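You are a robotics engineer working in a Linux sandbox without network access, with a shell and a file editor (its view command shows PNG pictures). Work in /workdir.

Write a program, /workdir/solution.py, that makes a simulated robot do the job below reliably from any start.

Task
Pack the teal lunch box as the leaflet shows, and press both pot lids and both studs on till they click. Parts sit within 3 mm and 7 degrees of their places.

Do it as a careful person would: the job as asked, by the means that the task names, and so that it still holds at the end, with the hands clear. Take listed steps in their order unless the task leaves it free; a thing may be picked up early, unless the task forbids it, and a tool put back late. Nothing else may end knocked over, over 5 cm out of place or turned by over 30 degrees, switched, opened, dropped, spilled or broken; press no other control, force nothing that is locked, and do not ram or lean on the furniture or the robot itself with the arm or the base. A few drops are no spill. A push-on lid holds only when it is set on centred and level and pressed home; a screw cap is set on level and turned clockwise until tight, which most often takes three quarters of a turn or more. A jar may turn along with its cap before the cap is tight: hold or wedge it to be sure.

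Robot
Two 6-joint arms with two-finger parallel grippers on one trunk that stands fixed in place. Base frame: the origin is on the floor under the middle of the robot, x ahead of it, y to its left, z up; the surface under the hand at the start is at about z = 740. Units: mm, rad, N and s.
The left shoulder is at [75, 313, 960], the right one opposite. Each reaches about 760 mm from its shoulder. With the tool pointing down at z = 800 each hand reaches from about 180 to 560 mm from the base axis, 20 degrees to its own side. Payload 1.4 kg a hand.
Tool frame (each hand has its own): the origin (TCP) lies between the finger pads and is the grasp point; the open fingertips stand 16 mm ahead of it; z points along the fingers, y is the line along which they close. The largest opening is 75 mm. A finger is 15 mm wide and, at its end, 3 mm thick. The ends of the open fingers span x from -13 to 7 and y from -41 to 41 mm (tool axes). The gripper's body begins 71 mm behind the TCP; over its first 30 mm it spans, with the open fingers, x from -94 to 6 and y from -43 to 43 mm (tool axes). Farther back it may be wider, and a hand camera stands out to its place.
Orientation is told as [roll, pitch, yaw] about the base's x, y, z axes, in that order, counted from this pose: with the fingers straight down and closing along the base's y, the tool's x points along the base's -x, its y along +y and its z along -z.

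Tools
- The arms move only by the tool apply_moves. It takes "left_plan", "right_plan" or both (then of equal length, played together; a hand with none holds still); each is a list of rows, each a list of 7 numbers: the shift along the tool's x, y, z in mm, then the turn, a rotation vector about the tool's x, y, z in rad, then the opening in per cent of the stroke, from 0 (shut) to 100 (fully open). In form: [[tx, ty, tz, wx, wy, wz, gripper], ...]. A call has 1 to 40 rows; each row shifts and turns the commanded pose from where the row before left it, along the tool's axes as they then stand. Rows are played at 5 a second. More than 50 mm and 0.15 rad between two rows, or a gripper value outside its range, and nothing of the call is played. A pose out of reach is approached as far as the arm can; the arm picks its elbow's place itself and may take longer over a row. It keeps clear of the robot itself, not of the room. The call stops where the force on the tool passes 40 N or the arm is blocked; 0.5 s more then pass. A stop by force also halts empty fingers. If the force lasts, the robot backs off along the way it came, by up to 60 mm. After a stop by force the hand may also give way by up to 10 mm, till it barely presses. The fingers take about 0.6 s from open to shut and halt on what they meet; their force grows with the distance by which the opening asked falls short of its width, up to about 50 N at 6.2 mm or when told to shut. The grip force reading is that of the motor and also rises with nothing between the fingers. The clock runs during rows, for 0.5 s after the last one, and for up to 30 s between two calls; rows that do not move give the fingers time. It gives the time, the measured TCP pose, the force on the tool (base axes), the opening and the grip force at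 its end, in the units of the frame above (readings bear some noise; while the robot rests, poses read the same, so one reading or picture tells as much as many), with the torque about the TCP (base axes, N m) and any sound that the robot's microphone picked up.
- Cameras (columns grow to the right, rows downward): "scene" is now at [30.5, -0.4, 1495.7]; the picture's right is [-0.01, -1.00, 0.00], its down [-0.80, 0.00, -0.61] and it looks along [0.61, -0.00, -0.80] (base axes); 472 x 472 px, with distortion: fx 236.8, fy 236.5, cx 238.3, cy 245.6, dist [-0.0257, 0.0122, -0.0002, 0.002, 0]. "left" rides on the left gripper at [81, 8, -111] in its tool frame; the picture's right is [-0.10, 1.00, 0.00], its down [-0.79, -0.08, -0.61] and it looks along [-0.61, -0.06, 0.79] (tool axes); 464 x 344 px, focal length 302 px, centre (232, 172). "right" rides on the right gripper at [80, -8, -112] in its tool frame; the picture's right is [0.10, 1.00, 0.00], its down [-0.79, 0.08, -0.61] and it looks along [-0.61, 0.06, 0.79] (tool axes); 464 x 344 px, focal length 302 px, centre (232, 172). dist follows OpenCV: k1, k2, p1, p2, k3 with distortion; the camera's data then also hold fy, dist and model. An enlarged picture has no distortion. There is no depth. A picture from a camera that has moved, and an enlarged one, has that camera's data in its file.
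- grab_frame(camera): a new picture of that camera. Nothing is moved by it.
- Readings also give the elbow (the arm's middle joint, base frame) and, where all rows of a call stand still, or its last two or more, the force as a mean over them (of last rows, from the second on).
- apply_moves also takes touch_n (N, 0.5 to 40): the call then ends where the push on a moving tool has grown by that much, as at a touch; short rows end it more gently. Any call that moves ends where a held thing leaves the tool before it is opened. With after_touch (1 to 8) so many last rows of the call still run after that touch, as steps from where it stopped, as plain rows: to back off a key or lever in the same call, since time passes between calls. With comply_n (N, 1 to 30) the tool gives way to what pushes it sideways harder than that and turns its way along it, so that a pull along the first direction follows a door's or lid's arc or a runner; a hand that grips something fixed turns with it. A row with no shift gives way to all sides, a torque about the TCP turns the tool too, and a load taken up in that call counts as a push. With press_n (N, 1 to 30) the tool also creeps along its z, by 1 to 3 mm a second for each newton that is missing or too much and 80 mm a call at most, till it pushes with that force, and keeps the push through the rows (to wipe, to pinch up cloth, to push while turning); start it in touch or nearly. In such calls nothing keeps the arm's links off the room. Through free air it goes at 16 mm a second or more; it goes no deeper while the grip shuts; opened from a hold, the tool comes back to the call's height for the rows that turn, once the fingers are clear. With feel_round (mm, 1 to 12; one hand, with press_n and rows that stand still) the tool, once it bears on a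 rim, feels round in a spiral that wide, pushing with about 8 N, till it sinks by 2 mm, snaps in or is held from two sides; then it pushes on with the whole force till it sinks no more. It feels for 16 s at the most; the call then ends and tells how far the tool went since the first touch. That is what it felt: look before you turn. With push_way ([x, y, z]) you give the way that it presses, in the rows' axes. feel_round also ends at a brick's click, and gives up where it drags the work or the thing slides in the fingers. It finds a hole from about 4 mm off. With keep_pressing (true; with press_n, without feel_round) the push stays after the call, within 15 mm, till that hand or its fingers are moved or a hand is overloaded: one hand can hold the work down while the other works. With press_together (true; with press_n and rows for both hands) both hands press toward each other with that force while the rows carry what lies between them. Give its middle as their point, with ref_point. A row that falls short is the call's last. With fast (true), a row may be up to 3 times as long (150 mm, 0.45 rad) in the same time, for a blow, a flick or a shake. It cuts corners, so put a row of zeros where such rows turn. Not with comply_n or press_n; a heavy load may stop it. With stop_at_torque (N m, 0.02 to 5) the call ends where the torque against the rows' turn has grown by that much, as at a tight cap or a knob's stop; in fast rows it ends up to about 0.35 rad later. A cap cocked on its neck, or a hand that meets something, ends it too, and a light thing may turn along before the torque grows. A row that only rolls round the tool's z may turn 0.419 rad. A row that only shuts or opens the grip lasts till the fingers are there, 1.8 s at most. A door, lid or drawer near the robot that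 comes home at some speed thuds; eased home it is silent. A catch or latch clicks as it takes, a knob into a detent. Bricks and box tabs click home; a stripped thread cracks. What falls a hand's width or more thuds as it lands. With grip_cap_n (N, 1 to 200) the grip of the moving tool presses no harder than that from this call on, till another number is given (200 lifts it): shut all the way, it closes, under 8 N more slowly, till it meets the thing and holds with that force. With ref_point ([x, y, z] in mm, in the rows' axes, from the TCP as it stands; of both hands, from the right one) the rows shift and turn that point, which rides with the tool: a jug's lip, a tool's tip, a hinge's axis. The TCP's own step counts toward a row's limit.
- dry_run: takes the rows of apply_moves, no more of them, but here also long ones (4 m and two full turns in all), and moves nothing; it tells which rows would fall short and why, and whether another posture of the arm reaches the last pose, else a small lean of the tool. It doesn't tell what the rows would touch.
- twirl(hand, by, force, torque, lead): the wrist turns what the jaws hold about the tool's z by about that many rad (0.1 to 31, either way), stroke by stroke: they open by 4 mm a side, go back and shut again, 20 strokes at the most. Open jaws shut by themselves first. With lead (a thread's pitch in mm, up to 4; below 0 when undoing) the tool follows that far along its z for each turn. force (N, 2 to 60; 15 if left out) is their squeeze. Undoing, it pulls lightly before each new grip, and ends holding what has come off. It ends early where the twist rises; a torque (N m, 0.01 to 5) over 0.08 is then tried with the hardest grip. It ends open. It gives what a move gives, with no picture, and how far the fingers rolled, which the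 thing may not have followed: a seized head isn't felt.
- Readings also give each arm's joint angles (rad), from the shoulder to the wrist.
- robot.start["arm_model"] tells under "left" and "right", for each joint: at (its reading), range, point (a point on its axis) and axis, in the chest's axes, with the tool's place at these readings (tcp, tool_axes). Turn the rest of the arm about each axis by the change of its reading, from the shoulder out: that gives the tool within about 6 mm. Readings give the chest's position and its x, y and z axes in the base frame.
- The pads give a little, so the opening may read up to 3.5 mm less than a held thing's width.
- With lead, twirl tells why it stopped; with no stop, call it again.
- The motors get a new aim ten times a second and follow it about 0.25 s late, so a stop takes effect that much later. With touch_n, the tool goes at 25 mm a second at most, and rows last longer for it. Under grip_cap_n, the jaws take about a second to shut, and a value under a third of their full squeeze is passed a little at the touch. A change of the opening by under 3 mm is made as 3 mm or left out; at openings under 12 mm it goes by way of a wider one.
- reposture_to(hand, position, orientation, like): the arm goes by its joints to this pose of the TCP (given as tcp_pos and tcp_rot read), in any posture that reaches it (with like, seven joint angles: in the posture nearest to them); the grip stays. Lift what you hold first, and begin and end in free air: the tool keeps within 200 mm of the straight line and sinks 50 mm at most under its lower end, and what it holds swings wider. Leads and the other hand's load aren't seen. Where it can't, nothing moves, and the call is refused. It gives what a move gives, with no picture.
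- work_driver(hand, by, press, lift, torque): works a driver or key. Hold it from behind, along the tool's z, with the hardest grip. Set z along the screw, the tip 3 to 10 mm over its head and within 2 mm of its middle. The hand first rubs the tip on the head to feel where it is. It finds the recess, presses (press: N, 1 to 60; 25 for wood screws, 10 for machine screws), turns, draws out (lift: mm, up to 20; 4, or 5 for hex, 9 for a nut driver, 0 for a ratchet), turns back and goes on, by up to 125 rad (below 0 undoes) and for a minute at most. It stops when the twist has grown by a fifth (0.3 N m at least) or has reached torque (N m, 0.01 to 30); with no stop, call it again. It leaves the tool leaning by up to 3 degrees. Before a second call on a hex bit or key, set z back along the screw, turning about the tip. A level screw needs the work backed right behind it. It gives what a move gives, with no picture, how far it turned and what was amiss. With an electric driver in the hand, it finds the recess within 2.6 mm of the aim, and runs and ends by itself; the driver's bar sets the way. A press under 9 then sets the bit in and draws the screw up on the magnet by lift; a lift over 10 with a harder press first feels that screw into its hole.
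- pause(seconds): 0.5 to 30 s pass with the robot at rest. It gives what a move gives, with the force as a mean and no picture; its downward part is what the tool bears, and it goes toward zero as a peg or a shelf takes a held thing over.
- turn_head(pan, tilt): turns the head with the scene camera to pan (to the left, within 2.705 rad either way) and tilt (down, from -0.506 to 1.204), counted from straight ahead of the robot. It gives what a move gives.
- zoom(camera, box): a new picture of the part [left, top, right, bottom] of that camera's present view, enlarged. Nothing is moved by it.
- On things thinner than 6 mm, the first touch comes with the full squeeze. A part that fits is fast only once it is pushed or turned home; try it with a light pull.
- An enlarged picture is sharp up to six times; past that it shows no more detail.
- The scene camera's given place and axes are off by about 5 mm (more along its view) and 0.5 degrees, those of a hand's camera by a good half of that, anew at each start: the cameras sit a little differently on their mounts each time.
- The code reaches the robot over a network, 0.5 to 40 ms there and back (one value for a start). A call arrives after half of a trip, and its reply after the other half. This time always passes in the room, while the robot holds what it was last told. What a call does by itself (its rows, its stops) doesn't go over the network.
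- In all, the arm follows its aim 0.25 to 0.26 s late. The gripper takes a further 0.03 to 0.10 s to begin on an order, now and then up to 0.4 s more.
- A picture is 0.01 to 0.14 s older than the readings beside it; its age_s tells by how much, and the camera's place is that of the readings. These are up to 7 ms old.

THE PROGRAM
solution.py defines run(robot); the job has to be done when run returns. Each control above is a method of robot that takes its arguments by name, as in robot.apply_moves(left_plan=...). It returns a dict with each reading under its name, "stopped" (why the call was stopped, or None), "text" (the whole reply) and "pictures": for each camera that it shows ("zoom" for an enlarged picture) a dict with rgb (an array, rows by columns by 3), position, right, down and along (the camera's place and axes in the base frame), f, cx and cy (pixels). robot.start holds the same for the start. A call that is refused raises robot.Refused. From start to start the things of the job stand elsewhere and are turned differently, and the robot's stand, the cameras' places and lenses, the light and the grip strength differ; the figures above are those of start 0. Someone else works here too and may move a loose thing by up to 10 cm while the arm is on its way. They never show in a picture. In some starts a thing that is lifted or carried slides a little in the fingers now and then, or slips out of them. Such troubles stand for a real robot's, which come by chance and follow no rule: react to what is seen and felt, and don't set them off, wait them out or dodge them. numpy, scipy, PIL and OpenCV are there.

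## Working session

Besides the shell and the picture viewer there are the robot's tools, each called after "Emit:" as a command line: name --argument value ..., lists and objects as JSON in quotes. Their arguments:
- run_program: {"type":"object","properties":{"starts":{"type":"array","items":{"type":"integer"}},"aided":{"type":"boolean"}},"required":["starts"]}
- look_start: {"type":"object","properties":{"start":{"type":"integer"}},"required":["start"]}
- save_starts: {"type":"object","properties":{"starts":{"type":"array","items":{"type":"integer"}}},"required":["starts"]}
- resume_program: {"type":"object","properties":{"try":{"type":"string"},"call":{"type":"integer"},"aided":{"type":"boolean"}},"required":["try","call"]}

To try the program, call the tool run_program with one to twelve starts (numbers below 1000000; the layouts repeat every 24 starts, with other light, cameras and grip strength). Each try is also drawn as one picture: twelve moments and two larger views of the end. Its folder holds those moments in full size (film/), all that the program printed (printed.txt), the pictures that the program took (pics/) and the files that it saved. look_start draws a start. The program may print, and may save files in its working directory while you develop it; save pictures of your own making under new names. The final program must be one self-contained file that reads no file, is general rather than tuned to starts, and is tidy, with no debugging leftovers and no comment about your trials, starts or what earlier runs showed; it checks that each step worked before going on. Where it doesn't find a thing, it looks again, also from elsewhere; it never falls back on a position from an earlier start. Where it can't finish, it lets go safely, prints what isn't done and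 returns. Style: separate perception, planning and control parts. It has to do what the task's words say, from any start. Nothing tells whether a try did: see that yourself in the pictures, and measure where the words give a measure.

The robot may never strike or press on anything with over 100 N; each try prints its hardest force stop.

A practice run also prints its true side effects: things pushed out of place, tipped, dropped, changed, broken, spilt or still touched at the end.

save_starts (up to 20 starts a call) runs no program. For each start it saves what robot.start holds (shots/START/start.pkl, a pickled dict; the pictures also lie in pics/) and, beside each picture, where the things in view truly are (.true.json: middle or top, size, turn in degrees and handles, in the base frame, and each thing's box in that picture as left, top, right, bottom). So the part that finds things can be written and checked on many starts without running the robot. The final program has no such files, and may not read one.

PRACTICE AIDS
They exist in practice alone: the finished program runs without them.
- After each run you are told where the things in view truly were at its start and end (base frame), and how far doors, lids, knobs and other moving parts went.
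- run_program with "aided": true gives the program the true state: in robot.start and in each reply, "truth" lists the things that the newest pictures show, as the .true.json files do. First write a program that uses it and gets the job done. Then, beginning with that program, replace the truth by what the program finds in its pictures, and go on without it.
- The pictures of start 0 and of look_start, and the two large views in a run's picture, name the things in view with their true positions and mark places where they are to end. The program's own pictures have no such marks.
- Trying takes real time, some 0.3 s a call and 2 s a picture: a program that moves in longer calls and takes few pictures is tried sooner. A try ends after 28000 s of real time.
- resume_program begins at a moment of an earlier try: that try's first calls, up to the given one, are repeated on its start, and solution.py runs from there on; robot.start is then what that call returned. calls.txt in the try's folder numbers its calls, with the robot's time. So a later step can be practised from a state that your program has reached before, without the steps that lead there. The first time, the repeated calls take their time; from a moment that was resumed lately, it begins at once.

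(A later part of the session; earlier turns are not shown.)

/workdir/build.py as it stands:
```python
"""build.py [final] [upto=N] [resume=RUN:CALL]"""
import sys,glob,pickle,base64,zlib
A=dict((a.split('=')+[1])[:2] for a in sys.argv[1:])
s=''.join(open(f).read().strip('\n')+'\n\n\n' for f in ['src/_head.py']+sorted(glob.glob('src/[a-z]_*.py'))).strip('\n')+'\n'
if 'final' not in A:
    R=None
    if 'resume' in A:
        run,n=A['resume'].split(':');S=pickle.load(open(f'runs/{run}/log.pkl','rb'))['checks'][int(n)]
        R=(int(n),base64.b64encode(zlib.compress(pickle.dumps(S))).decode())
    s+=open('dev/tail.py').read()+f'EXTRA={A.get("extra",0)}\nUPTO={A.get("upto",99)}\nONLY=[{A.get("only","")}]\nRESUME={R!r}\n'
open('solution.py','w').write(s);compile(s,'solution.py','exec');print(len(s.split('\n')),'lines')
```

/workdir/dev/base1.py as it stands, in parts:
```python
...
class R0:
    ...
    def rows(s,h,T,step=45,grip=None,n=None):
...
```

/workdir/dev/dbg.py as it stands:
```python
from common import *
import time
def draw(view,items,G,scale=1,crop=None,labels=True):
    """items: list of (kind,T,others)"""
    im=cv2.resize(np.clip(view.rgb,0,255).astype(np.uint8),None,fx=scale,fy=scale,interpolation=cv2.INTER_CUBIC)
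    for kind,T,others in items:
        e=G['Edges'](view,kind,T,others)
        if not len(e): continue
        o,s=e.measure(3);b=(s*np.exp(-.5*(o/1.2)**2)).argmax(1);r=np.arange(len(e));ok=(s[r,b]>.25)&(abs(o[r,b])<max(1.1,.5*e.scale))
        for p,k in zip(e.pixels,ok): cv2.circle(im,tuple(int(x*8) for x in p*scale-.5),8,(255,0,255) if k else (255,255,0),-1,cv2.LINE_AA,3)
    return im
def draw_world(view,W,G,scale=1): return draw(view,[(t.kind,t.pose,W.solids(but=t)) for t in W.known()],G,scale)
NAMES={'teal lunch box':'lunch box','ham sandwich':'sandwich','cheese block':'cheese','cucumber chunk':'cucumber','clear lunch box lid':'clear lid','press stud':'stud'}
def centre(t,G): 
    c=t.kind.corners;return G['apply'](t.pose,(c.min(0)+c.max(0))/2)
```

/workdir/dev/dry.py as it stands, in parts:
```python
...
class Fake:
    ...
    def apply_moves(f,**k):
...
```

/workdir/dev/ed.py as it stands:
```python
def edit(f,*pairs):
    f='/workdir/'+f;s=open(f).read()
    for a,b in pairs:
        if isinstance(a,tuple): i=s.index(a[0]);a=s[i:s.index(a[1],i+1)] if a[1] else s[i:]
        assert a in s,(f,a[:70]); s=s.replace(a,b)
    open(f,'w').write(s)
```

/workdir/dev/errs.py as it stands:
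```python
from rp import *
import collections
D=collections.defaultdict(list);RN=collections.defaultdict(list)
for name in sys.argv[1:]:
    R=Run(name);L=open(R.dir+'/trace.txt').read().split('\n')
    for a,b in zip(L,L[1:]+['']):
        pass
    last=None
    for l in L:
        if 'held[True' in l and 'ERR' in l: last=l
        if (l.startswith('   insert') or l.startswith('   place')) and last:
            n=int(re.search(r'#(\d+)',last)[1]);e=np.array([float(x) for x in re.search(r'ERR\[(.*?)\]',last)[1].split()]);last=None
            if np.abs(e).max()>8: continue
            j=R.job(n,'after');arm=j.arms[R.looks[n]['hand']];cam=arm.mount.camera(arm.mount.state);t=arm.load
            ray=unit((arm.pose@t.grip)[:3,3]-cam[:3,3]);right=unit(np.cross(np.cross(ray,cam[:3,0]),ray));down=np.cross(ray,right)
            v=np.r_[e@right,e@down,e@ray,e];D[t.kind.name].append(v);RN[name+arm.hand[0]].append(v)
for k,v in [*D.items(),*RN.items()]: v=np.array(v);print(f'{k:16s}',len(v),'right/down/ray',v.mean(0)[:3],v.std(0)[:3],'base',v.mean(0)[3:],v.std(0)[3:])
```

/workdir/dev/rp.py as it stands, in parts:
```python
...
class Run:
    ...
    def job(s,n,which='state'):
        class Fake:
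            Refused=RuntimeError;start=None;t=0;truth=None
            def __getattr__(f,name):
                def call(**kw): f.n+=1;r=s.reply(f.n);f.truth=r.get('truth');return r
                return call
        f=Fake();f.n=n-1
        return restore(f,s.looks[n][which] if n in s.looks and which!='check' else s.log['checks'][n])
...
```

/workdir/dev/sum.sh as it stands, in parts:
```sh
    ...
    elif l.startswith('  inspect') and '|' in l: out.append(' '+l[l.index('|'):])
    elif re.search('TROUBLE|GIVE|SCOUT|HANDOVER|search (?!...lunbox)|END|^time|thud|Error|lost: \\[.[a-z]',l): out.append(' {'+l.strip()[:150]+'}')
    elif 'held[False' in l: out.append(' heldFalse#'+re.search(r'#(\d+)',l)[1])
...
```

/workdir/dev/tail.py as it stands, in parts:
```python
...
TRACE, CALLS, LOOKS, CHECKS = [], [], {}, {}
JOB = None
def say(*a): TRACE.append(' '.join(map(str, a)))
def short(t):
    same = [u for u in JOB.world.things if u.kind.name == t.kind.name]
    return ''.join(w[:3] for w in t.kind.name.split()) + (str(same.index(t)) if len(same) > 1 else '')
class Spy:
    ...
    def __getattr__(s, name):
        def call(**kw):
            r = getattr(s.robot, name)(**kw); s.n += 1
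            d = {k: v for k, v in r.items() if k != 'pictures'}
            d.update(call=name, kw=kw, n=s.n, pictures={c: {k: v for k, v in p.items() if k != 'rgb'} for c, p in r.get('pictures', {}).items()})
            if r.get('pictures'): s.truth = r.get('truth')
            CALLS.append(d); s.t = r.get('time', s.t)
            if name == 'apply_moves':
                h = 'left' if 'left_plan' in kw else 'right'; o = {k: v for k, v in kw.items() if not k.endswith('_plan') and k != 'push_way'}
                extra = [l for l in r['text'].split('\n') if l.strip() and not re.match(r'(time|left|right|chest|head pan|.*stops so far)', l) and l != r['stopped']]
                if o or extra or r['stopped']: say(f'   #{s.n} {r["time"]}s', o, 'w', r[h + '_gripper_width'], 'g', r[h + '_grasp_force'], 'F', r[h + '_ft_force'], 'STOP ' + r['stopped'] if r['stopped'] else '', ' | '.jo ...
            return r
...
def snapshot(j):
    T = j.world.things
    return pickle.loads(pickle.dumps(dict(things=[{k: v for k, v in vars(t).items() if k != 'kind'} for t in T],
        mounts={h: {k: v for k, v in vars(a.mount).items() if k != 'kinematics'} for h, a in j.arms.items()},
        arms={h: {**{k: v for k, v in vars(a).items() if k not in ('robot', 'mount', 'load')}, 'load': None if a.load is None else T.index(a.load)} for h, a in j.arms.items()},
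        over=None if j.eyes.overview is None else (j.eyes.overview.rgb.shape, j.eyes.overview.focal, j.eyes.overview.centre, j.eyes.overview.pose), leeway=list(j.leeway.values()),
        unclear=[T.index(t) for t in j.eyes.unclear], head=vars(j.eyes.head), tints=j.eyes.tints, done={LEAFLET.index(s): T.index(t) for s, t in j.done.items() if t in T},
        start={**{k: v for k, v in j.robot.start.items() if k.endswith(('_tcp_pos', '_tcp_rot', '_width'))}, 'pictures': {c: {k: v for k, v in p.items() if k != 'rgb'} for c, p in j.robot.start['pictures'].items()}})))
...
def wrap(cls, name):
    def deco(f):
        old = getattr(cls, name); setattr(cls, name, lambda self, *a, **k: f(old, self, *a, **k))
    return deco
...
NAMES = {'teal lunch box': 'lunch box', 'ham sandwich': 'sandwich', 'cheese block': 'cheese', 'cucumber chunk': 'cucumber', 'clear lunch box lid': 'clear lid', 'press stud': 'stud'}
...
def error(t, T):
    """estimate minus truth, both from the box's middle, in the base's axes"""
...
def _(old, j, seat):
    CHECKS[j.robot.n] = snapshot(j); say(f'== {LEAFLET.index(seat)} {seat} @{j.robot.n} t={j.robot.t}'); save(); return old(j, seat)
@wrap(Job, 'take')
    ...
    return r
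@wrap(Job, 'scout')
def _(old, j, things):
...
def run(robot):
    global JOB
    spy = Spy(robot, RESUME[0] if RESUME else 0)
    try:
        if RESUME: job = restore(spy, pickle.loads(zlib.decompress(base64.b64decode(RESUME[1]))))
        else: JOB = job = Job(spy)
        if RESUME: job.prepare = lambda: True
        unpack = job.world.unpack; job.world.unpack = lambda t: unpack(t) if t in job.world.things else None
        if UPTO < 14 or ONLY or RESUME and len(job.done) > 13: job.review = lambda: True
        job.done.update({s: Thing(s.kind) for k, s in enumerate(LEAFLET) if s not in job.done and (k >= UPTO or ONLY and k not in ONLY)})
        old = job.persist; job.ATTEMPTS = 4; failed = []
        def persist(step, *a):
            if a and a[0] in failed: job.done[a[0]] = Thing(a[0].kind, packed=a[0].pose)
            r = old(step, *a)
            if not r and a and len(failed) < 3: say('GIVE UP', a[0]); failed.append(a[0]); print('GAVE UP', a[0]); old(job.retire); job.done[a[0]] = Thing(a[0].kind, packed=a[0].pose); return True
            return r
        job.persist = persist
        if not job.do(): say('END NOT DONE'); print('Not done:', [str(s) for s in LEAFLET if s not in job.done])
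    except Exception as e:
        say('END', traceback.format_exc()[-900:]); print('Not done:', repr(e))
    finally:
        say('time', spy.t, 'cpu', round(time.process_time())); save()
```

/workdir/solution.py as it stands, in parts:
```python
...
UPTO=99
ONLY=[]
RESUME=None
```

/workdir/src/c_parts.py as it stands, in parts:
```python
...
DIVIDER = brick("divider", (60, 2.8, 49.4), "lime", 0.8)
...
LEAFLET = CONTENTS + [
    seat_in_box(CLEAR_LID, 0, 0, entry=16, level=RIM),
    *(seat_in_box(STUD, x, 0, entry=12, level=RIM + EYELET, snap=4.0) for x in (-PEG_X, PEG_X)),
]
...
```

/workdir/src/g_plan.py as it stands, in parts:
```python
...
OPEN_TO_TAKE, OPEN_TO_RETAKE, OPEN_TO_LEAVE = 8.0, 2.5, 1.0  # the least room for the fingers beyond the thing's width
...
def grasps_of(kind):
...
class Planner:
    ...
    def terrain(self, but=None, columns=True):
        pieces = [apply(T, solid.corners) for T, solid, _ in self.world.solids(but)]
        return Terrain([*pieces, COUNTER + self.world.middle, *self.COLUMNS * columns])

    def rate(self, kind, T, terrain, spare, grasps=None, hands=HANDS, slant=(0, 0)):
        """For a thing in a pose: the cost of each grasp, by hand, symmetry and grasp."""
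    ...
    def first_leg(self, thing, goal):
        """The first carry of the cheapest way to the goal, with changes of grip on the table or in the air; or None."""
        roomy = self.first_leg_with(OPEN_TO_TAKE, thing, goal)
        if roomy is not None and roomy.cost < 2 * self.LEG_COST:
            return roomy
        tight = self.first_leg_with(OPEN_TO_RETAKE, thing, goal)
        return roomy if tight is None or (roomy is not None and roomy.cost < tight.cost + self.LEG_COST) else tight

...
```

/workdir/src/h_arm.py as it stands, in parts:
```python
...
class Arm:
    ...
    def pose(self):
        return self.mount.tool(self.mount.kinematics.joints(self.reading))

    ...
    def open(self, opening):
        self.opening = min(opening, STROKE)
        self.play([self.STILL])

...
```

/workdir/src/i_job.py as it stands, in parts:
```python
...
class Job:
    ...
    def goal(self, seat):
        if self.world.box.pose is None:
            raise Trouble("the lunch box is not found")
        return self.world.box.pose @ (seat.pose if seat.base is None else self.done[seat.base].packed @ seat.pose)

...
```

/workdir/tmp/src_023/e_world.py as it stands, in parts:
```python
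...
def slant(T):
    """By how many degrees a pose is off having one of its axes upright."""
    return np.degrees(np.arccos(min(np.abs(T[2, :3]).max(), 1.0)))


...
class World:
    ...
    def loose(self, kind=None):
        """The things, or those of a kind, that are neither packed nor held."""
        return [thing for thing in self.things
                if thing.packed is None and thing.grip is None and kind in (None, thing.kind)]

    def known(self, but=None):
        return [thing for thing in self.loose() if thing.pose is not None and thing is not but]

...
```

```bash
cd /workdir; export OMP_NUM_THREADS=1; python3 - <<'E'
exec(open('dev/ed.py').read())
edit('dev/tail.py',
('''            r = getattr(s.robot, name)(**kw); s.n += 1
''','''            r = None
            if name == 'apply_moves' and SLIP[0] is not None:
                h = 'left' if 'left_plan' in kw else 'right'; arm = JOB.arms[h]; rows = kw[h + '_plan']
                if arm.load is not None and rows[0][6] == 0:
                    if SLIP[0] < len(rows):
                        k = SLIP[0]; SLIP[0] = None; wide = min(100, (arm.load.width + 7) / .75)
                        s.robot.apply_moves(**{h + '_plan': rows[:k] + [x[:6] + [wide] for x in rows[k:k + 3]]})
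                        r = s.robot.apply_moves(**{h + '_plan': [[0] * 7] * 2}); r['stopped'] = 'TEST DROP'
                    else: SLIP[0] -= len(rows)
            r = r or getattr(s.robot, name)(**kw); s.n += 1
'''),
('''JOB = None
''','''JOB = None
SLIP, SLIPS = [None], {}
'''),
('''    CHECKS[j.robot.n] = snapshot(j);''','''    SLIP[0] = SLIPS.pop(LEAFLET.index(seat), None); CHECKS[j.robot.n] = snapshot(j);'''),
('''    spy = Spy(robot, RESUME[0] if RESUME else 0)
''','''    spy = Spy(robot, RESUME[0] if RESUME else 0)
    if DROPS:
        rng = np.random.default_rng(int(abs(robot.start['pictures']['scene']['position'][0]) * 1000)); seats = [k for k in (ONLY or range(16)) if k not in (9, 10) and k < UPTO]
        SLIPS.update({int(k): int(rng.integers(3, 19)) for k in rng.permutation(seats)[:DROPS]}); say('drops', SLIPS)
'''),
('''@wrap(Job, 'scout')''','''@wrap(Job, 'recover')
def _(old, j):
    loads = [a.load for a in j.arms.values() if a.load is not None]; old(j)
    for t in loads:
        true = [(u['centre'], u['tilt']) for u in (j.robot.truth or []) if NAMES.get(u['name'], u['name']) == t.kind.name]
        say('  RECOVERED', short(t), 'held' if t.grip is not None else None if t.pose is None else f'{t.pose[:3, 3].round()} {slant(t.pose):.0f}{error(t, t.pose)}', true if t.pose is None else '')
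@wrap(Job, 'scout')'''))
edit('build.py',('''f'EXTRA=''','''f'DROPS={A.get("drops",0)}\\nEXTRA='''))
E
sed -i "s/'TROUBLE|GIVE|/'RECOV|TROUBLE|GIVE|/" dev/sum.sh; python3 build.py drops=5
```

```text
2400 lines
```

Emit:
run_program --starts '[25,27,32,33]' --aided true

```text
start 25: the program ran to its end; ended at 1229 s after 1054 calls; force stops 0; side effects: none; picture: runs/025_start25/film.png
truly, at the start (base frame, mm): teal lunch box middle [515.0, 12.0, 765.0], turned -90.0 degrees; ice pack middle [573.0, 510.0, 765.0], turned 177.0 degrees; divider middle [552.0, 207.0, 775.0], turned -91.0 degrees; divider middle [587.0, 206.0, 775.0], turned -91.0 degrees; divider middle [622.0, 206.0, 775.0], turned -91.0 degrees; ham sandwich middle [281.0, 267.0, 763.0], turned 76.0 degrees; ham sandwich middle [301.0, 401.0, 763.0], turned 162.0 degrees; cheese block middle [484.0, 377.0, 772.0], turned 55.0 degrees; flapjack middle [463.0, 200.0, 771.0], turned -91.0 degrees; cucumber chunk middle [359.0, 166.0, 762.0], turned -130.0 degrees; red pot middle [568.0, 366.0, 771.0], turned -128.0 degrees; yellow pot middle [549.0, 285.0, 771.0], turned -91.0 degrees; clear lunch box lid middle [566.0, -303.0, 778.0], turned -90.0 degrees; red pot lid middle [452.0, -188.0, 756.0], turned -90.0 degrees; yellow pot lid middle [311.0, 50.0, 746.0], turned 41.0 degrees; press stud middle [308.0, -371.0, 750.0], turned -134.0 degrees
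truly, at the end (base frame, mm): teal lunch box middle [516.0, -47.0, 765.0], turned -89.0 degrees; ice pack middle [516.0, -15.0, 769.0], turned -179.0 degrees; divider middle [516.0, 27.0, 770.0], turned -89.0 degrees; divider middle [540.0, -57.0, 769.0], turned -90.0 degrees; ham sandwich middle [551.0, 28.0, 767.0], turned 1.0 degrees; ham sandwich middle [478.0, 25.0, 767.0], turned 91.0 degrees; cheese block middle [465.0, -58.0, 768.0], turned 93.0 degrees; flapjack middle [566.0, -57.0, 765.0], turned -89.0 degrees; cucumber chunk middle [515.0, -60.0, 769.0], turned 167.0 degrees; red pot middle [482.0, -123.0, 765.0], turned 129.0 degrees; yellow pot middle [551.0, -122.0, 765.0], turned -60.0 degrees; clear lunch box lid middle [551.0, -45.0, 811.0], turned -80.0 degrees; red pot lid middle [482.0, -123.0, 784.0], turned -157.0 degrees; yellow pot lid middle [551.0, -122.0, 783.0], turned -179.0 degrees; press stud middle [308.0, -371.0, 750.0], turned -134.0 degrees; press stud middle [296.0, -312.0, 750.0], turned -105.0 degrees
Trying again: the left arm was stopped: TEST DROP
Trying again: no divider is found that can be taken
Trying again: no divider is found that can be taken
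Trying again: no divider is found that can be taken
GAVE UP divider
Trying again: the left arm was stopped: TEST DROP
Trying again: the left arm was stopped: TEST DROP
Trying again: the right arm was stopped: TEST DROP
Trying again: no red pot lid is found that can be taken
Trying again: no red pot lid is found that can be taken
Trying again: no red pot lid is found that can be taken
GAVE UP red pot lid
Trying again: the right arm was stopped: TEST DROP
Trying again: no clear lid is found that can be taken
Trying again: no clear lid is found that can be taken
Trying again: no clear lid is found that can be taken
GAVE UP clear lid
Trying again: the lunch box is not where it was
Trying again: the stud is not seen in the fingers
Trying again: the lunch box is not found
Trying again: the lunch box is not found
Not done: ['stud', 'stud']

start 27: the program ran to its end; ended at 763 s after 582 calls; force stops 0; side effects: none; picture: runs/025_start27/film.png
truly, at the start (base frame, mm): teal lunch box middle [455.0, -44.0, 765.0], turned -91.0 degrees; ice pack middle [568.0, 337.0, 775.0], turned -90.0 degrees; divider middle [496.0, 165.0, 775.0], turned -90.0 degrees; divider middle [531.0, 165.0, 775.0], turned -90.0 degrees; divider middle [566.0, 165.0, 775.0], turned -90.0 degrees; ham sandwich middle [635.0, 247.0, 763.0], turned -102.0 degrees; ham sandwich middle [336.0, 176.0, 768.0], turned 75.0 degrees; cheese block middle [328.0, 258.0, 762.0], turned -109.0 degrees; flapjack middle [408.0, 157.0, 771.0], turned -90.0 degrees; cucumber chunk middle [631.0, 421.0, 762.0], turned -75.0 degrees; red pot middle [464.0, 459.0, 765.0], turned 125.0 degrees; yellow pot middle [492.0, 243.0, 771.0], turned -90.0 degrees; clear lunch box lid middle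 [519.0, -355.0, 778.0], turned -89.0 degrees; red pot lid middle [403.0, -242.0, 756.0], turned -89.0 degrees; yellow pot lid middle [369.0, -346.0, 756.0], turned -69.0 degrees; press stud middle [307.0, -183.0, 750.0], turned -132.0 degrees
truly, at the end (base frame, mm): teal lunch box middle [495.0, -141.0, 765.0], turned -90.0 degrees; ice pack middle [497.0, -107.0, 784.0], turned 180.0 degrees; divider middle [495.0, -66.0, 769.0], turned -90.0 degrees; divider middle [520.0, -150.0, 769.0], turned -90.0 degrees; divider middle [472.0, -151.0, 769.0], turned -90.0 degrees; ham sandwich middle [458.0, -67.0, 767.0], turned -179.0 degrees; ham sandwich middle [274.0, 3.0, 766.0], turned -180.0 degrees; cheese block middle [342.0, -56.0, 756.0], turned 105.0 degrees; flapjack middle [462.0, -216.0, 772.0], turned 89.0 degrees; cucumber chunk middle [496.0, -151.0, 766.0], turned -99.0 degrees; red pot middle [265.0, 140.0, 765.0], turned -14.0 degrees; yellow pot middle [492.0, 243.0, 771.0], turned -90.0 degrees; clear lunch box lid middle [535.0, -404.0, 778.0], turned -90.0 degrees; red pot lid middle [421.0, -289.0, 756.0], turned -90.0 degrees; yellow pot lid middle [385.0, -393.0, 756.0], turned -70.0 degrees; press stud middle [307.0, -183.0, 750.0], turned -132.0 degrees
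Trying again: the left arm was stopped: TEST DROP
Trying again: the left arm was stopped: TEST DROP
Trying again: the sandwich is not seen in the fingers
GAVE UP sandwich
Trying again: the lunch box is not where it was
Trying again: the cheese is not seen in the fingers
Trying again: the right arm was stopped: stopped in row 4 (right hand): the held thing left the tool; the commanded pose is now the measured one
GAVE UP cheese
Trying again: the left arm was stopped: TEST DROP
Trying again: the right arm was stopped: TEST DROP
Trying again: the fingers did not close on the flapjack
Trying again: the fingers did not close on the flapjack
Trying again: the fingers did not close on the flapjack
GAVE UP flapjack
Trying again: the right arm does not reach there
Trying again: the left arm was stopped: stopped in row 2 (left hand): the arm was blocked (hand on the other arm); the commanded pose is now the measured one
Trying again: the left arm does not reach there
Trying again: the left arm does not reach there
Trying again: the red pot is not seen in the fingers
Not done: ['red pot', 'yellow pot', 'red pot lid', 'yellow pot lid', 'clear lid', 'stud', 'stud']

start 32: the program ran to its end; ended at 1154 s after 828 calls; force stops 0; side effects: none; picture: runs/025_start32/film.png
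truly, at the start (base frame, mm): teal lunch box middle [462.0, 63.0, 765.0], turned -88.0 degrees; ice pack middle [505.0, 509.0, 775.0], turned -97.0 degrees; divider middle [496.0, 265.0, 775.0], turned -90.0 degrees; divider middle [531.0, 265.0, 775.0], turned -90.0 degrees; divider middle [566.0, 265.0, 775.0], turned -90.0 degrees; ham sandwich middle [186.0, 314.0, 763.0], turned -107.0 degrees; ham sandwich middle [391.0, 433.0, 773.0], turned 174.0 degrees; cheese block middle [323.0, 180.0, 762.0], turned 92.0 degrees; flapjack middle [408.0, 257.0, 771.0], turned -90.0 degrees; cucumber chunk middle [660.0, 329.0, 762.0], turned -10.0 degrees; red pot middle [346.0, 561.0, 761.0], turned -75.0 degrees; yellow pot middle [492.0, 343.0, 771.0], turned -90.0 degrees; clear lunch box lid middle [516.0, -253.0, 778.0], turned -90.0 degrees; red pot lid middle [402.0, -138.0, 756.0], turned -90.0 degrees; yellow pot lid middle [402.0, -218.0, 756.0], turned -90.0 degrees; press stud middle [332.0, -335.0, 750.0], turned -158.0 degrees
truly, at the end (base frame, mm): teal lunch box middle [456.0, 68.0, 765.0], turned -90.0 degrees; ice pack middle [431.0, 139.0, 800.0], turned -140.0 degrees; divider middle [481.0, 58.0, 769.0], turned -91.0 degrees; divider middle [432.0, 59.0, 769.0], turned 90.0 degrees; ham sandwich middle [418.0, 143.0, 767.0], turned -90.0 degrees; ham sandwich middle [497.0, 142.0, 767.0], turned 90.0 degrees; cheese block middle [284.0, 4.0, 756.0], turned -150.0 degrees; flapjack middle [505.0, 57.0, 765.0], turned -91.0 degrees; cucumber chunk middle [455.0, 60.0, 766.0], turned -36.0 degrees; red pot middle [421.0, -5.0, 765.0], turned 40.0 degrees; yellow pot middle [491.0, -6.0, 765.0], turned -85.0 degrees; clear lunch box lid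 middle [516.0, -253.0, 778.0], turned -90.0 degrees; red pot lid middle [422.0, -5.0, 784.0], turned -149.0 degrees; yellow pot lid middle [491.0, -6.0, 783.0], turned -76.0 degrees; press stud middle [332.0, -335.0, 750.0], turned -158.0 degrees; press stud middle [239.0, -160.0, 750.0], turned 101.0 degrees
Trying again: the left arm was stopped: TEST DROP
GAVE UP ice pack
Trying again: the lunch box is not where it was
Trying again: the left arm was stopped: TEST DROP
GAVE UP cheese
Trying again: no cucumber is found that can be taken
Trying again: the right arm was stopped: TEST DROP
Trying again: no red pot lid is found that can be taken
Trying again: no red pot lid is found that can be taken
Trying again: no red pot lid is found that can be taken
GAVE UP red pot lid
Trying again: no sandwich is found that can be taken
Trying again: no sandwich is found that can be taken
Trying again: no sandwich is found that can be taken
Not done: ['sandwich', 'sandwich', 'cheese', 'cucumber', 'flapjack', 'clear lid', 'stud', 'stud']

start 33: the program ran to its end; ended at 1140 s after 885 calls; force stops 1, the hardest at 40 N; side effects: none; picture: runs/025_start33/film.png
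truly, at the start (base frame, mm): teal lunch box middle [515.0, -38.0, 765.0], turned -90.0 degrees; ice pack middle [430.0, 468.0, 747.0], turned 165.0 degrees; divider middle [564.0, 162.0, 775.0], turned -87.0 degrees; divider middle [599.0, 164.0, 775.0], turned -87.0 degrees; divider middle [634.0, 165.0, 775.0], turned -87.0 degrees; ham sandwich middle [398.0, 237.0, 768.0], turned 102.0 degrees; ham sandwich middle [552.0, 415.0, 773.0], turned 98.0 degrees; cheese block middle [445.0, 361.0, 772.0], turned 88.0 degrees; flapjack middle [476.0, 150.0, 771.0], turned -87.0 degrees; cucumber chunk middle [354.0, 358.0, 762.0], turned -22.0 degrees; red pot middle [529.0, 335.0, 771.0], turned -75.0 degrees; yellow pot middle [556.0, 240.0, 771.0], turned -87.0 degrees; clear lunch box lid middle [566.0, -353.0, 778.0], turned -90.0 degrees; red pot lid middle [452.0, -238.0, 756.0], turned -90.0 degrees; yellow pot lid middle [281.0, -341.0, 746.0], turned 123.0 degrees; press stud middle [507.0, -542.0, 750.0], turned 12.0 degrees
truly, at the end (base frame, mm): teal lunch box middle [516.0, -37.0, 765.0], turned -90.0 degrees; ice pack middle [517.0, -5.0, 769.0], turned 0.0 degrees; divider middle [555.0, 31.0, 745.0], turned -180.0 degrees; divider middle [516.0, 37.0, 769.0], turned -90.0 degrees; divider middle [625.0, 163.0, 775.0], turned -88.0 degrees; ham sandwich middle [551.0, 36.0, 770.0], turned -180.0 degrees; ham sandwich middle [479.0, 36.0, 767.0], turned -90.0 degrees; cheese block middle [468.0, -47.0, 766.0], turned -90.0 degrees; flapjack middle [565.0, -47.0, 765.0], turned -90.0 degrees; cucumber chunk middle [515.0, -46.0, 766.0], turned 79.0 degrees; red pot middle [481.0, -112.0, 765.0], turned -101.0 degrees; yellow pot middle [551.0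, -112.0, 765.0], turned -44.0 degrees; clear lunch box lid middle [516.0, -37.0, 802.0], turned -90.0 degrees; red pot lid middle [481.0, -112.0, 783.0], turned 104.0 degrees; yellow pot lid middle [551.0, -112.0, 783.0], turned -62.0 degrees; press stud middle [516.0, -159.0, 788.0], turned -159.0 degrees
Trying again: the left arm was stopped: TEST DROP
Trying again: the fingers did not close on the divider
Trying again: the fingers did not close on the divider
Trying again: the fingers did not close on the divider
Trying again: the left arm does not reach there
GAVE UP divider
Trying again: the fingers did not close on the divider
Trying again: the fingers did not close on the divider
Trying again: the fingers did not close on the divider
Trying again: the fingers did not close on the divider
GAVE UP divider
Trying again: the right arm was stopped: stopped in row 5 (right hand): the held thing left the tool; the commanded pose is now the measured one
Trying again: the left arm was stopped: stopped in row 2 (left hand): the force on the tool passed its limit at 40 N (the readings are from after the stop); the commanded pose is now the measured one
Trying again: the left arm was stopped: TEST DROP
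Trying again: the right arm was stopped: TEST DROP
Trying again: the right arm was stopped: TEST DROP
```

```bash
cd /workdir; dev/sum.sh 025_start25 025_start32 | sed 's/{search ..(.lunbox[^}]*}//; s/TROUBLE the [a-z]* arm was stopped: //g; s/array//g; s/that can be taken//g' | sed 's/ ## /\n/g' | awk '/[{]|OFF|FAIL|NOSNAP|####/ || !/ ok/' | cut -c1-420
```

```text
#### 025_start25
1 divider @61: l w60 L20 VIA {stopover None HANDOVER w3 cost13.5}
2 divider @110: l w60 L28 VIA {stopover None HANDOVER w3 cost12.1} {TEST DROP} {search [('div0', ([501.,   2., 745.]))]} {RECOVERED div0 [501.   2. 745.] 0 ERR[ 0.9 -0.6  0.6] tilt 0/90}
2 divider @132: {TROUBLE no divider is found }
2 divider @142: {TROUBLE no divider is found }
2 divider @152: {TROUBLE no divider is found } {GIVE UP divider}
3 ice pack @152: l w15 L22 {TEST DROP} {search [('icepac', ([665., 283., 764.]))]} {RECOVERED icepac [665. 283. 764.] 18 ERR[ 7.3 -1.4  2.1] tilt 18/105}
3 ice pack @176: l w50 L36 VIA
6 cheese @287: l w32 L53 VIA {TEST DROP} {search [('che', ([341., 298., 764.]))]} {RECOVERED che [341. 298. 764.] 0 ERR[3.2 2.6 0.1] tilt 0/90}
6 cheese @309: l w44 L0 VIA
7 cucumber @363: r w35 L22 {search [('cuc', ([513.,   3., 766.]))]} ok(0.2,1.0)
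8 flapjack @398: l w48 L37 OFF(-1.3,-1.7)
11 red pot lid @515: r w58 L0 {TEST DROP} {search [('redpotlid', None)]} {lost: ['redpotlid'] 0.9s} {RECOVERED redpotlid None [([481.0, -60.0, 784.0], 0)]}
11 red pot lid @540: {search [('div0', None), ('redpotlid', None)]} {lost: ['div0', 'redpotlid'] 1.4s} {SCOUT ['redpotlid']} {search [('div0', None), ('redpotlid', None)]} {search [('div0', None), ('redpotlid', None)]} {search [('div0', None), ('redpotlid', None)]} {search [('div0', None), ('redpotlid', None)]} {search [('div0', None), ('redpotlid', None)]} {search [('div0', None), ('redpotlid', None)]} {search [('di
11 red pot lid @587: {search [('div0', None), ('redpotlid', None)]} {lost: ['div0', 'redpotlid'] 1.2s} {SCOUT ['redpotlid']} {search [('div0', None), ('redpotlid', None)]} {search [('div0', None), ('redpotlid', None)]} {search [('div0', None), ('redpotlid', None)]} {search [('div0', None), ('redpotlid', None)]} {search [('div0', None), ('redpotlid', None)]} {search [('div0', None), ('redpotlid', None)]} {search [('di
11 red pot lid @634: {search [('div0', None), ('redpotlid', None)]} {lost: ['div0', 'redpotlid'] 1.2s} {SCOUT ['redpotlid']} {search [('div0', None), ('redpotlid', None)]} {search [('div0', None), ('redpotlid', None)]} {search [('div0', None), ('redpotlid', None)]} {search [('div0', None), ('redpotlid', None)]} {search [('div0', None), ('redpotlid', None)]} {search [('div0', None), ('redpotlid', None)]} {search [('di
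review: | fla [-0.2 -2.2] | cuc [0.1 0.9] | san0 [0.5 0.4] | san1 [-0.9 -0.3] | che [-1.  -2.2]
6 cheese @702: r w32 L15 {search [('che', ([462.,   3., 769.]))]}
7 cucumber @732: r w35 L23 {search [('cuc', ([514.,   4., 767.]))]}
8 flapjack @734: r w48 L37 s-4/0 OFF(1.5,-2.2)
13 clear lid @792: r w69 L30 {TEST DROP} {search [('clelid', None), ('div0', None), ('redpotlid', None)]} {lost: ['clelid', 'div0', 'redpotlid'] 4.7s} {RECOVERED clelid None [([530.0, 12.0, 813.0], 7)]}
13 clear lid @813: {search [('clelid', None), ('div0', None), ('redpotlid', None)]} {lost: ['clelid', 'div0', 'redpotlid'] 4.5s} {SCOUT ['clelid']} {search [('clelid', None), ('div0', ([654., -81., 748.])), ('redpotlid', None)]} {search [('clelid', None), ('redpotlid', None)]} {search [('clelid', None), ('redpotlid', None)]} {search [('clelid', None), ('redpotlid', None)]} {search [('clelid', None), ('redpotlid', Non
13 clear lid @859: {search [('clelid', None), ('div0', None), ('redpotlid', None)]} {lost: ['clelid', 'div0', 'redpotlid'] 5.4s} {SCOUT ['clelid']} {search [('clelid', None), ('div0', ([652., -78., 748.])), ('redpotlid', None)]} {search [('clelid', None), ('redpotlid', None)]} {search [('clelid', None), ('redpotlid', None)]} {search [('clelid', None), ('redpotlid', None)]} {search [('clelid', None), ('redpotlid', Non
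13 clear lid @905: {search [('clelid', None), ('div0', None), ('redpotlid', None)]} {lost: ['clelid', 'div0', 'redpotlid'] 4.9s} {SCOUT ['clelid']} {search [('clelid', None), ('div0', ([653., -76., 748.])), ('redpotlid', None)]} {search [('clelid', None), ('redpotlid', None)]} {search [('clelid', None), ('redpotlid', None)]} {search [('clelid', None), ('redpotlid', None)]} {search [('clelid', None), ('redpotlid', Non
14 stud @941: r w20 L37 {TROUBLE the lunch box is not where it was} {search [('clelid', None), ('div0', None), ('redpotlid', None)]} {lost: ['clelid', 'div0', 'redpotlid'] 4.2s} {RECOVERED stu0 held}
14 stud @964: slid#970[-0.0,-0.0,-0.1,-0.2,8.5,0.1] X X X X X X X insFAIL slid#995[-0.9,-0.1,-0.1,0.3,9.5,-0.7] X X X X X X X insFAIL heldFalse#1019 {TROUBLE the stud is not seen in the fingers} heldFalse#1022 {lost: ['lunbox', 'redpotlid'] 7.3s} {RECOVERED stu0 [ 288. -311.  750.] 0}
14 stud @1039: {TROUBLE the lunch box is not found} {lost: ['lunbox', 'redpotlid'] 3.4s}
14 stud @1049: {TROUBLE the lunch box is not found} {END NOT DONE} {time 1228.7 cpu 214}
#### 025_start32
3 ice pack @113: l w15 L8 {TEST DROP} {search [('icepac', ([466.,  79., 813.]))]} {RECOVERED icepac [466.  79. 813.] 0 ERR[ 5.6  0.5 11.9] tilt 0/90}
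3 ice pack @136: l w15 L45 {search [('icepac', ([467.,  57., 769.]))]}
3 ice pack @138: l w15 L8 {search [('icepac', None)]} {search [('icepac', ([470.,  49., 769.]))]}
3 ice pack @142: l w15 L8 {search [('icepac', None)]} {search [('icepac', ([467.,  56., 777.]))]} {GIVE UP ice pack}
5 sandwich @181: l w52 L38 s4/0 VIA slid#192[-5.2,0.3,0.4,-0.1,-7.4,0.3]
5 sandwich @200: r w52 L37 {TROUBLE the lunch box is not where it was} {search [('icepac', ([495.,  76., 751.]))]} {RECOVERED san0 held}
5 sandwich @223: OFF(-0.5,3.9)
6 cheese @255: l w48 L7 {TEST DROP} {search [('icepac', ([495.,  49., 769.])), ('che', ([351., 125., 756.]))]} {RECOVERED che [351. 125. 756.] 0 ERR[ 0.3 -0.2  0.2] tilt 0/90}
6 cheese @276: l w48 L7 VIA
6 cheese @297: l w48 L38 slid#312[-13.0,-0.1,-10.8,0.2,-8.9,-0.0] {search [('che', ([293.,  56., 756.]))]} OFF(3.1,-110.1,z-10.0,a87.3)
6 cheese @329: l w48 L0 VIA {GIVE UP cheese}
7 cucumber @349: {TROUBLE no cucumber is found } {search [('icepac', None)]} {lost: ['icepac'] 1.4s}
7 cucumber @359: l w35 L38 {search [('cuc', ([450.,  59., 766.]))]} ok(-1.0,-1.0)
8 flapjack @383: l w48 L15 OFF(-0.2,2.7,a1.6)
11 red pot lid @499: r w58 L0 {TEST DROP} {search [('icepac', None), ('redpotlid', None)]} {lost: ['icepac', 'redpotlid'] 1.3s} {RECOVERED redpotlid None [([421.0, -5.0, 784.0], 0)]}
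11 red pot lid @524: {search [('icepac', None), ('redpotlid', None)]} {lost: ['icepac', 'redpotlid'] 1.6s} {SCOUT ['redpotlid']} {search [('icepac', None), ('redpotlid', None)]} {search [('icepac', None), ('redpotlid', None)]} {search [('icepac', None), ('redpotlid', None)]} {search [('icepac', None), ('redpotlid', None)]} {search [('icepac', None), ('redpotlid', None)]} {search [('icepac', None), ('redpotlid', None)
11 red pot lid @571: {search [('icepac', None), ('redpotlid', None)]} {lost: ['icepac', 'redpotlid'] 1.3s} {SCOUT ['redpotlid']} {search [('icepac', None), ('redpotlid', None)]} {search [('icepac', None), ('redpotlid', None)]} {search [('icepac', None), ('redpotlid', None)]} {search [('icepac', None), ('redpotlid', None)]} {search [('icepac', None), ('redpotlid', None)]} {search [('icepac', None), ('redpotlid', None)
11 red pot lid @618: {search [('icepac', None), ('redpotlid', None)]} {lost: ['icepac', 'redpotlid'] 1.5s} {SCOUT ['redpotlid']} {search [('icepac', None), ('redpotlid', None)]} {search [('icepac', None), ('redpotlid', None)]} {search [('icepac', None), ('redpotlid', None)]} {search [('icepac', None), ('redpotlid', None)]} {search [('icepac', None), ('redpotlid', None)]} {search [('icepac', None), ('redpotlid', None)
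review: {search [('san0', None)]} {search [('san0', None)] | fla [1.3 0.5] | cuc [-1.9 -0.6] | san1 [0.2 4. ] | che [  55.2 -123.8]}
4 sandwich @683: {search [('icepac', None), ('redpotlid', None), ('san0', None)]} {lost: ['icepac', 'redpotlid', 'san0'] 3.9s} l w52 L9 {search [('san1', None)]} {search [('san1', None)]}
4 sandwich @696: {lost: ['redpotlid', 'san0', 'san1'] 11.1s} {SCOUT ['san0']} {search [('redpotlid', None), ('san0', None), ('san1', None)]} {search [('redpotlid', None), ('san0', None), ('san1', None)]} {search [('redpotlid', None), ('san0', None), ('san1', None)]} {search [('redpotlid', None), ('san0', None), ('san1', None)]} {search [('redpotlid', None), ('san0', None), ('san1', None)]} {search [('redpotlid', None
4 sandwich @743: {search [('redpotlid', None), ('san0', None), ('san1', None)]} {lost: ['redpotlid', 'san0', 'san1'] 9.6s} {SCOUT ['san0']} {search [('redpotlid', None), ('san0', None), ('san1', None)]} {search [('redpotlid', None), ('san0', None), ('san1', None)]} {search [('redpotlid', None), ('san0', None), ('san1', None)]} {search [('redpotlid', None), ('san0', None), ('san1', None)]} {search [('redpotlid', None)
4 sandwich @789: {search [('redpotlid', None), ('san0', None), ('san1', None)]} {lost: ['redpotlid', 'san0', 'san1'] 10.7s} {SCOUT ['san0']} {search [('redpotlid', None), ('san0', None), ('san1', None)]} {search [('redpotlid', None), ('san0', None), ('san1', None)]} {search [('redpotlid', None), ('san0', None), ('san1', None)]} {search [('redpotlid', None), ('san0', None), ('san1', None)]} {search [('redpotlid', None
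```

```bash
cd /workdir; dev/sum.sh 025_start27 025_start33 | sed 's/{search ..(.lunbox[^}]*}//; s/TROUBLE the [a-z]* arm was stopped: //g; s/array//g; s/that can be taken//g' | sed 's/ ## /\n/g' | awk '/[{]|OFF|FAIL|NOSNAP|####/ || !/ ok/' | cut -c1-420
```

```text
#### 025_start27
3 ice pack @113: l w15 L15 s4/0 {TEST DROP} {search [('icepac', ([568., 197., 777.]))]} {RECOVERED icepac [568. 197. 777.] 2 ERR[ 7.7  3.3 -9.6] tilt 2/0}
4 sandwich @165: l w52 L22 {TEST DROP} {search [('san0', ([290.,  23., 763.]))]} {RECOVERED san0 [290.  23. 763.] 0 ERR[-0.4  0.3  0.3] tilt 0/0}
4 sandwich @186: l w52 L15 heldFalse#198 {TROUBLE the sandwich is not seen in the fingers} heldFalse#200 heldFalse#202 {search [('san0', None)]} {search [('san0', ([284.,   4., 763.]))]} {RECOVERED san0 [284.   4. 763.] 0 ERR[ 2.5  3.5 -3.1] tilt 0/90}
4 sandwich @220: l w52 L22 {search [('san0', ([281.,   0., 766.]))]}
4 sandwich @222: l w52 L31 OFF(-1.4,-1.6) {GIVE UP sandwich}
6 cheese @266: l w48 L15 {TROUBLE the lunch box is not where it was} {RECOVERED che held}
6 cheese @289:
6 cheese @297: r w48 L7 heldFalse#309 {TROUBLE the cheese is not seen in the fingers} heldFalse#312 {stopped in row 4 (right hand): the held thing left the tool; the commanded pose is now the measured one} {GIVE UP cheese} heldFalse#315 {search [('che', None)]} {search [('che', None)]}
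7 cucumber @324: l w35 L38 {TEST DROP} {search [('cuc', ([648., 198., 762.])), ('che', ([349., -58., 756.]))]} {RECOVERED cuc [648. 198. 762.] 0 ERR[-0.2 -0.7  0.3] tilt 0/0}
7 cucumber @345: l w35 L38 {search [('cuc', ([ 482., -111.,  766.]))]} ok(0.4,0.5)
8 flapjack @375: r w48 L37 {TEST DROP} {search [('fla', ([ 525., -118.,  768.]))]} {RECOVERED fla [ 525. -118.  768.] 0 ERR[ 0.2 -0.5  0.2] tilt 0/90}
8 flapjack @397: r w43 L22 VIA {stopover [270. 127. 764.] HANDOVER w48 cost11.1} {TROUBLE the fingers did not close on the flapjack} {RECOVERED fla held}
8 flapjack @437: {stopover [270. 127. 764.] HANDOVER w48 cost11.4} {TROUBLE the fingers did not close on the flapjack} {RECOVERED fla held}
8 flapjack @467: {stopover [270. 127. 764.] HANDOVER w48 cost11.4} {TROUBLE the fingers did not close on the flapjack} {GIVE UP flapjack} {TROUBLE the right arm does not reach there} {stopped in row 2 (left hand): the arm was blocked (hand on the other arm); the commanded pose is now the measured on} {TROUBLE the left arm does not reach there} {TROUBLE the left arm does not reach there}
9 red pot @497: {stopover [ 280. -283.  764.] HANDOVER w32 cost9.5}
9 red pot @512: X X X OFF(2.6,5.8,a10.1)
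9 red pot @538: l w52 L2 VIA
9 red pot @555: r w52 L8 heldFalse#567 {TROUBLE the red pot is not seen in the fingers} heldFalse#569 {search [('redpot', None)]} {search [('redpot', None)]} {END NOT DONE} {time 762.8 cpu 89}
#### 025_start33
{lost: ['yelpot', 'san1'] 16.6s} {search [('yelpot', None), ('san1', None)]} {lost: ['yelpot', 'san1'] 7.6s} {SCOUT ['yelpot', 'san1']} {search [('yelpot', None), ('san1', None)]} {search [('yelpot', None), ('san1', ([572., 413., 777.]))]} {search [('yelpot', ([560., 233., 771.]))]}
0 divider @40: l w3 L23 {TEST DROP} heldFalse#54 {stopover None HANDOVER w60 cost15.6} heldFalse#56 {search [('div2', None)]} {search [('div2', None)]} {search [('div2', ([638., 159., 775.])), ('san1', None)]} {lost: ['san1'] 5.2s} {RECOVERED div2 [638. 159. 775.] 0 ERR[2.3 0.1 0.2] tilt 0/0}
0 divider @75: l w3 L30 s-4/0 X X X X X X X insFAIL X X ok(1.1,0.7,a2.1)
1 divider @137: l w60 L36 s4/-28 VIA {TROUBLE the fingers did not close on the divider} {search [('san1', None)]} {lost: ['san1'] 5.8s}
1 divider @159: l w60 L38 s0/34 VIA {TROUBLE the fingers did not close on the divider} {search [('san1', None)]} {lost: ['san1'] 6.6s}
1 divider @179: l w60 L38 s0/34 VIA {TROUBLE the fingers did not close on the divider} {TROUBLE the left arm does not reach there} {GIVE UP divider}
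2 divider @190: l w60 L36 s-4/28 VIA {TROUBLE the fingers did not close on the divider} {search [('san1', None)]} {lost: ['san1'] 6.9s}
2 divider @213: l w60 L23 s0/-34 VIA {TROUBLE the fingers did not close on the divider} {search [('san1', None)]} {lost: ['san1'] 6.6s}
2 divider @234: l w60 L46 s0/-34 VIA {TROUBLE the fingers did not close on the divider} {search [('san1', None)]} {lost: ['san1'] 6.0s}
2 divider @253: l w60 L24 s0/-34 VIA {TROUBLE the fingers did not close on the divider} {GIVE UP divider}
3 ice pack @263: l w50 L15 VIA {stopover [310.  24. 747.] HANDOVER w15 cost9.8}
3 ice pack @288: {#289 421.4s {} w 0.0 g 3.7 F [-0.4, -0.7, 0.5] STOP stopped in row 5 (right hand): the held thing left the tool; the commanded pose is now the measure} {stopped in row 5 (right hand): the held thing left the tool; the commanded pose is now the measured one} {search [('icepac', ([251.,   1., 747.])), ('san1', None)]} {lost: ['san1'] 6.6s} {RECOVERED icepac [251.   1. 747.] 0 ERR[0.1 1.5 0.6] tilt 0/9
3 ice pack @300: l w50 L23 VIA {stopover [310.  24. 747.] HANDOVER w15 cost9.6}
4 sandwich @341: {search [('san1', None)]} {lost: ['san1'] 7.1s} l w52 L21 slid#358[-0.0,-0.1,1.1,0.4,-5.5,-0.0] {stopped in row 2 (left hand): the force on the tool passed its limit at 40 N (the readings are from after the stop);} heldFalse#367 slid#369[5.5,0.0,-9.2,-0.2,31.1,0.2] {search [('san1', None)]} {lost: ['san1'] 6.8s} {RECOVERED san0 [330.  14. 763.] 0 ERR[-0.   1.3  0.4] tilt 0/0}
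4 sandwich @384: {search [('san1', None)]} {lost: ['san1'] 8.0s} l w52 L22 OFF(-0.7,1.9)
4 sandwich @421: {search [('san1', None)]} {lost: ['san1'] 6.0s} l w52 L23 ok(0.7,0.7)
5 sandwich @457: {search [('san1', None)]} {lost: ['san1'] 1.6s} {SCOUT ['san1']} {search [('san1', ([559., 414., 773.]))]} l w52 L23 OFF(2.1,0.4)
5 sandwich @490: l w52 L23 OFF(2.9,0.5)
7 cucumber @572: l w35 L37 {TEST DROP} {search [('cuc', ([470., 261., 772.]))]} {RECOVERED cuc [470. 261. 772.] 0 ERR[1.2 0.6 0.2] tilt 0/0}
7 cucumber @593: l w35 L37 {search [('cuc', ([517., -53., 766.]))]} ok(-0.9,-1.8)
8 flapjack @619: r w32 L45 slid#628[-4.3,-0.1,-1.5,0.1,-0.1,-0.2] {TEST DROP} {RECOVERED fla held}
12 yellow pot lid @745: r w58 L7 {TEST DROP} {search [('yelpotlid', ([ 310., -348.,  746.]))]} {RECOVERED yelpotlid [ 310. -348.  746.] 0 ERR[-2.6 -0.   0.2] tilt 0/0}
review: | fla [0.1 1. ] | cuc [-0.9 -1.9] | san0 [0.8 0.5] | san1 [1.2 0.2] | che [-0.1 -0.1]
15 stud @849: r w20 L30 snapF19 ok(0.5,0.1) {time 1140.3 cpu 215}
```

```bash
cd /workdir/dev; export OMP_NUM_THREADS=1; cat > q.py <<'E'
from rp import *
for name,n,seat in (('025_start25',61,1),('025_start33',40,0)):
    R=Run(name);j=R.job(n,'check');P=j.planner;G=grasps_of(DIVIDER)
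    print(name,[(short(t),t.pose[:3,3].round(),round(slant(t.pose))) for t in j.world.known() if t.kind in (DIVIDER,) or t is j.world.box])
    for t in j.world.loose(DIVIDER):
        ter=P.terrain(but=t);d=P.rate(DIVIDER,j.goal(LEAFLET[seat]),ter,OPEN_TO_LEAVE).min(axis=1)[0];s=P.rate(DIVIDER,t.pose,ter,OPEN_TO_TAKE).min(axis=1)[0]
        for w in (60,2.8):
            k=np.flatnonzero(G.widths==w);print(short(t),w,'take',np.isfinite(s[k]).sum(),s[k].min().round(1),'put',np.isfinite(d[k]).sum(),d[k].min().round(1),'both',(s+d+G.costs)[k].min().round(1))
        leg=P.first_leg(t,j.goal(LEAFLET[seat]));print('  ',leg and (leg.hand,leg.width,round(leg.cost,1),leg.direct,leg.skew,leg.swing))
E
python3 q.py; grep -A6 "^== 1 divider @61" ../runs/025_start25/trace.txt | cut -c1-250; head -30 ../runs/025_start33/trace.txt | cut -c1-330
```

```text
025_start25 [('lunbox', array([512.,  10., 740.]), 0), ('div0', array([622., 202., 775.]), 2), ('div2', array([586., 203., 775.]), 3)]
div0 60 take 6 0.8 put 0 inf both inf
div0 2.8 take 0 inf put 62 0.8 both inf
   ('left', np.float64(60.0), np.float64(15.3), np.False_, 0, 0)
div2 60 take 10 0.3 put 0 inf both inf
div2 2.8 take 0 inf put 62 0.8 both inf
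   ('left', np.float64(60.0), np.float64(14.0), np.False_, 0, 0)
025_start33 [('lunbox', array([518., -44., 740.]), 0), ('div0', array([637., 159., 775.]), 1), ('div1', array([601., 157., 775.]), 1), ('div2', array([569., 157., 775.]), 2)]
div0 60 take 8 0.9 put 0 inf both inf
div0 2.8 take 0 inf put 124 0.1 both inf
   ('left', np.float64(60.0), np.float64(14.8), np.False_, 0, 0)
div1 60 take 10 0.7 put 0 inf both inf
div1 2.8 take 94 0.9 put 124 0.1 both 6.3
   ('left', np.float64(2.8), np.float64(6.3), np.True_, 0, 0)
div2 60 take 20 0.2 put 0 inf both inf
div2 2.8 take 202 0.0 put 132 0.1 both 4.4
   ('left', np.float64(2.8), np.float64(4.4), np.True_, 0, 0)
== 1 divider @61 t=86.2
  take div2 left at [586. 203. 775.] w60 lean20 skew0/0 cost14.0 VIA
  look#63 l cam2.3/0.3 fooboa:68 yelpot:75 div2:82 div0:92
   #67 102.0s {'grip_cap_n': 25.0} w 59.8 g 22.1 F [3.8, -0.9, 3.8]  
  look#71 l held[True 91 [ 0.3 -0.1 -0.4  0.2  2.4  0.1]] cam0.4/0.2 fooboa:64d2 yelpot:58 ERR[ 2.7 -1.5  0.4] tilt 5/4
  stopover None HANDOVER w3 cost13.5
  look#73 l held[True 93 [ 0.1  0.   0.1 -0.  -0.6 -0.1]] cam0.0/0.0  ERR[ 2.8 -0.   2.1] tilt 49/62
drops {2: 7, 8: 17, 12: 7, 0: 8, 7: 7}
  survey#5
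   search [('lunbox', array([517., -38., 739.])), ('fooboa', array([548., 274., 741.])), ('lidboa', array([ 530., -355.,  737.]))] cam1.7/0.5 lunbox:85d6 fooboa:60d6 lidboa:93d5
   lost: ['yelpot', 'san1'] 16.6s
  look#14 r cam14.9/2.2 lunbox:88 lidboa:87
  look#16 r cam2.6/0.6 lunbox:85 fooboa:59 fla:65 div2:74
  look#18 r cam1.4/0.4 lunbox:90 lidboa:77d3 fooboa:50
  look#21 l cam13.6/3.6 lunbox:87 fooboa:46n28
  look#23 l cam1.7/0.6 lunbox:82
  look#25 l cam3.3/0.4 lunbox:84 lidboa:62 redpotlid:88
  survey#27 cam0.3/0.0 lunbox:85 fooboa:71 lidboa:73 clelid:87 icepac:93 div0:90 div1:64 div2:80 redpot:78 redpotlid:93 yelpotlid:91 fla:80 cuc:82 san0:82 che:96 stu0:91 stu1:88
   search [('yelpot', None), ('san1', None)]
   lost: ['yelpot', 'san1'] 7.6s
  SCOUT ['yelpot', 'san1']
  look#36 l cam3.0/0.7 cuc:79d2 san0:59
   search [('yelpot', None), ('san1', None)]
  look#38 l cam3.6/0.6 fooboa:79 cuc:85 san0:57 che:69 icepac:94 redpot:63
   search [('yelpot', None), ('san1', array([572., 413., 777.]))]
  look#40 l cam0.5/0.4 fooboa:57 redpot:68 san1:26n188 div1:56
   search [('yelpot', array([560., 233., 771.]))]
== 0 divider @40 t=76.7
  take div2 left at [569. 157. 775.] w3 lean23 skew0/0 cost4.4 
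  look#42 l cam3.3/0.2 lunbox:74 fooboa:61 div2:90 div1:88d2 div0:90 fla:72
   #47 90.8s {'grip_cap_n': 25.0} w 2.3 g 26.2 F [-6.4, 1.1, 0.7]  
  look#51 l held[True 76 [-0.1 -0.  -0.1 -0.2  0.2 -0.1]] cam0.6/0.1 lunbox:69 fooboa:78 div1:78d2 div0:73 fla:76 ERR[ 0.3  0.  -3. ] tilt 2/3
   #52 97.1s {} w 0.0 g 21.8 F [6.4, -2.4, -0.4] STOP TEST DROP 
  TROUBLE the left arm was stopped: TEST DROP
  look#54 l held[False 0/4 [0. 0. 0. 0. 0. 0.]] cam0.6/0.2 lunbox:77 ERR[-24.6  -8.8  58. ] tilt 0/72
  stopover None HANDOVER w60 cost15.6
  look#56 l held[False 0/0 [0. 0. 0. 0. 0. 0.]] cam1.6/0.0 lunbox:70 fooboa:73 div1:85 div0:78 fla:74 ERR[-31.    1.3  55.6] tilt 2/0
```

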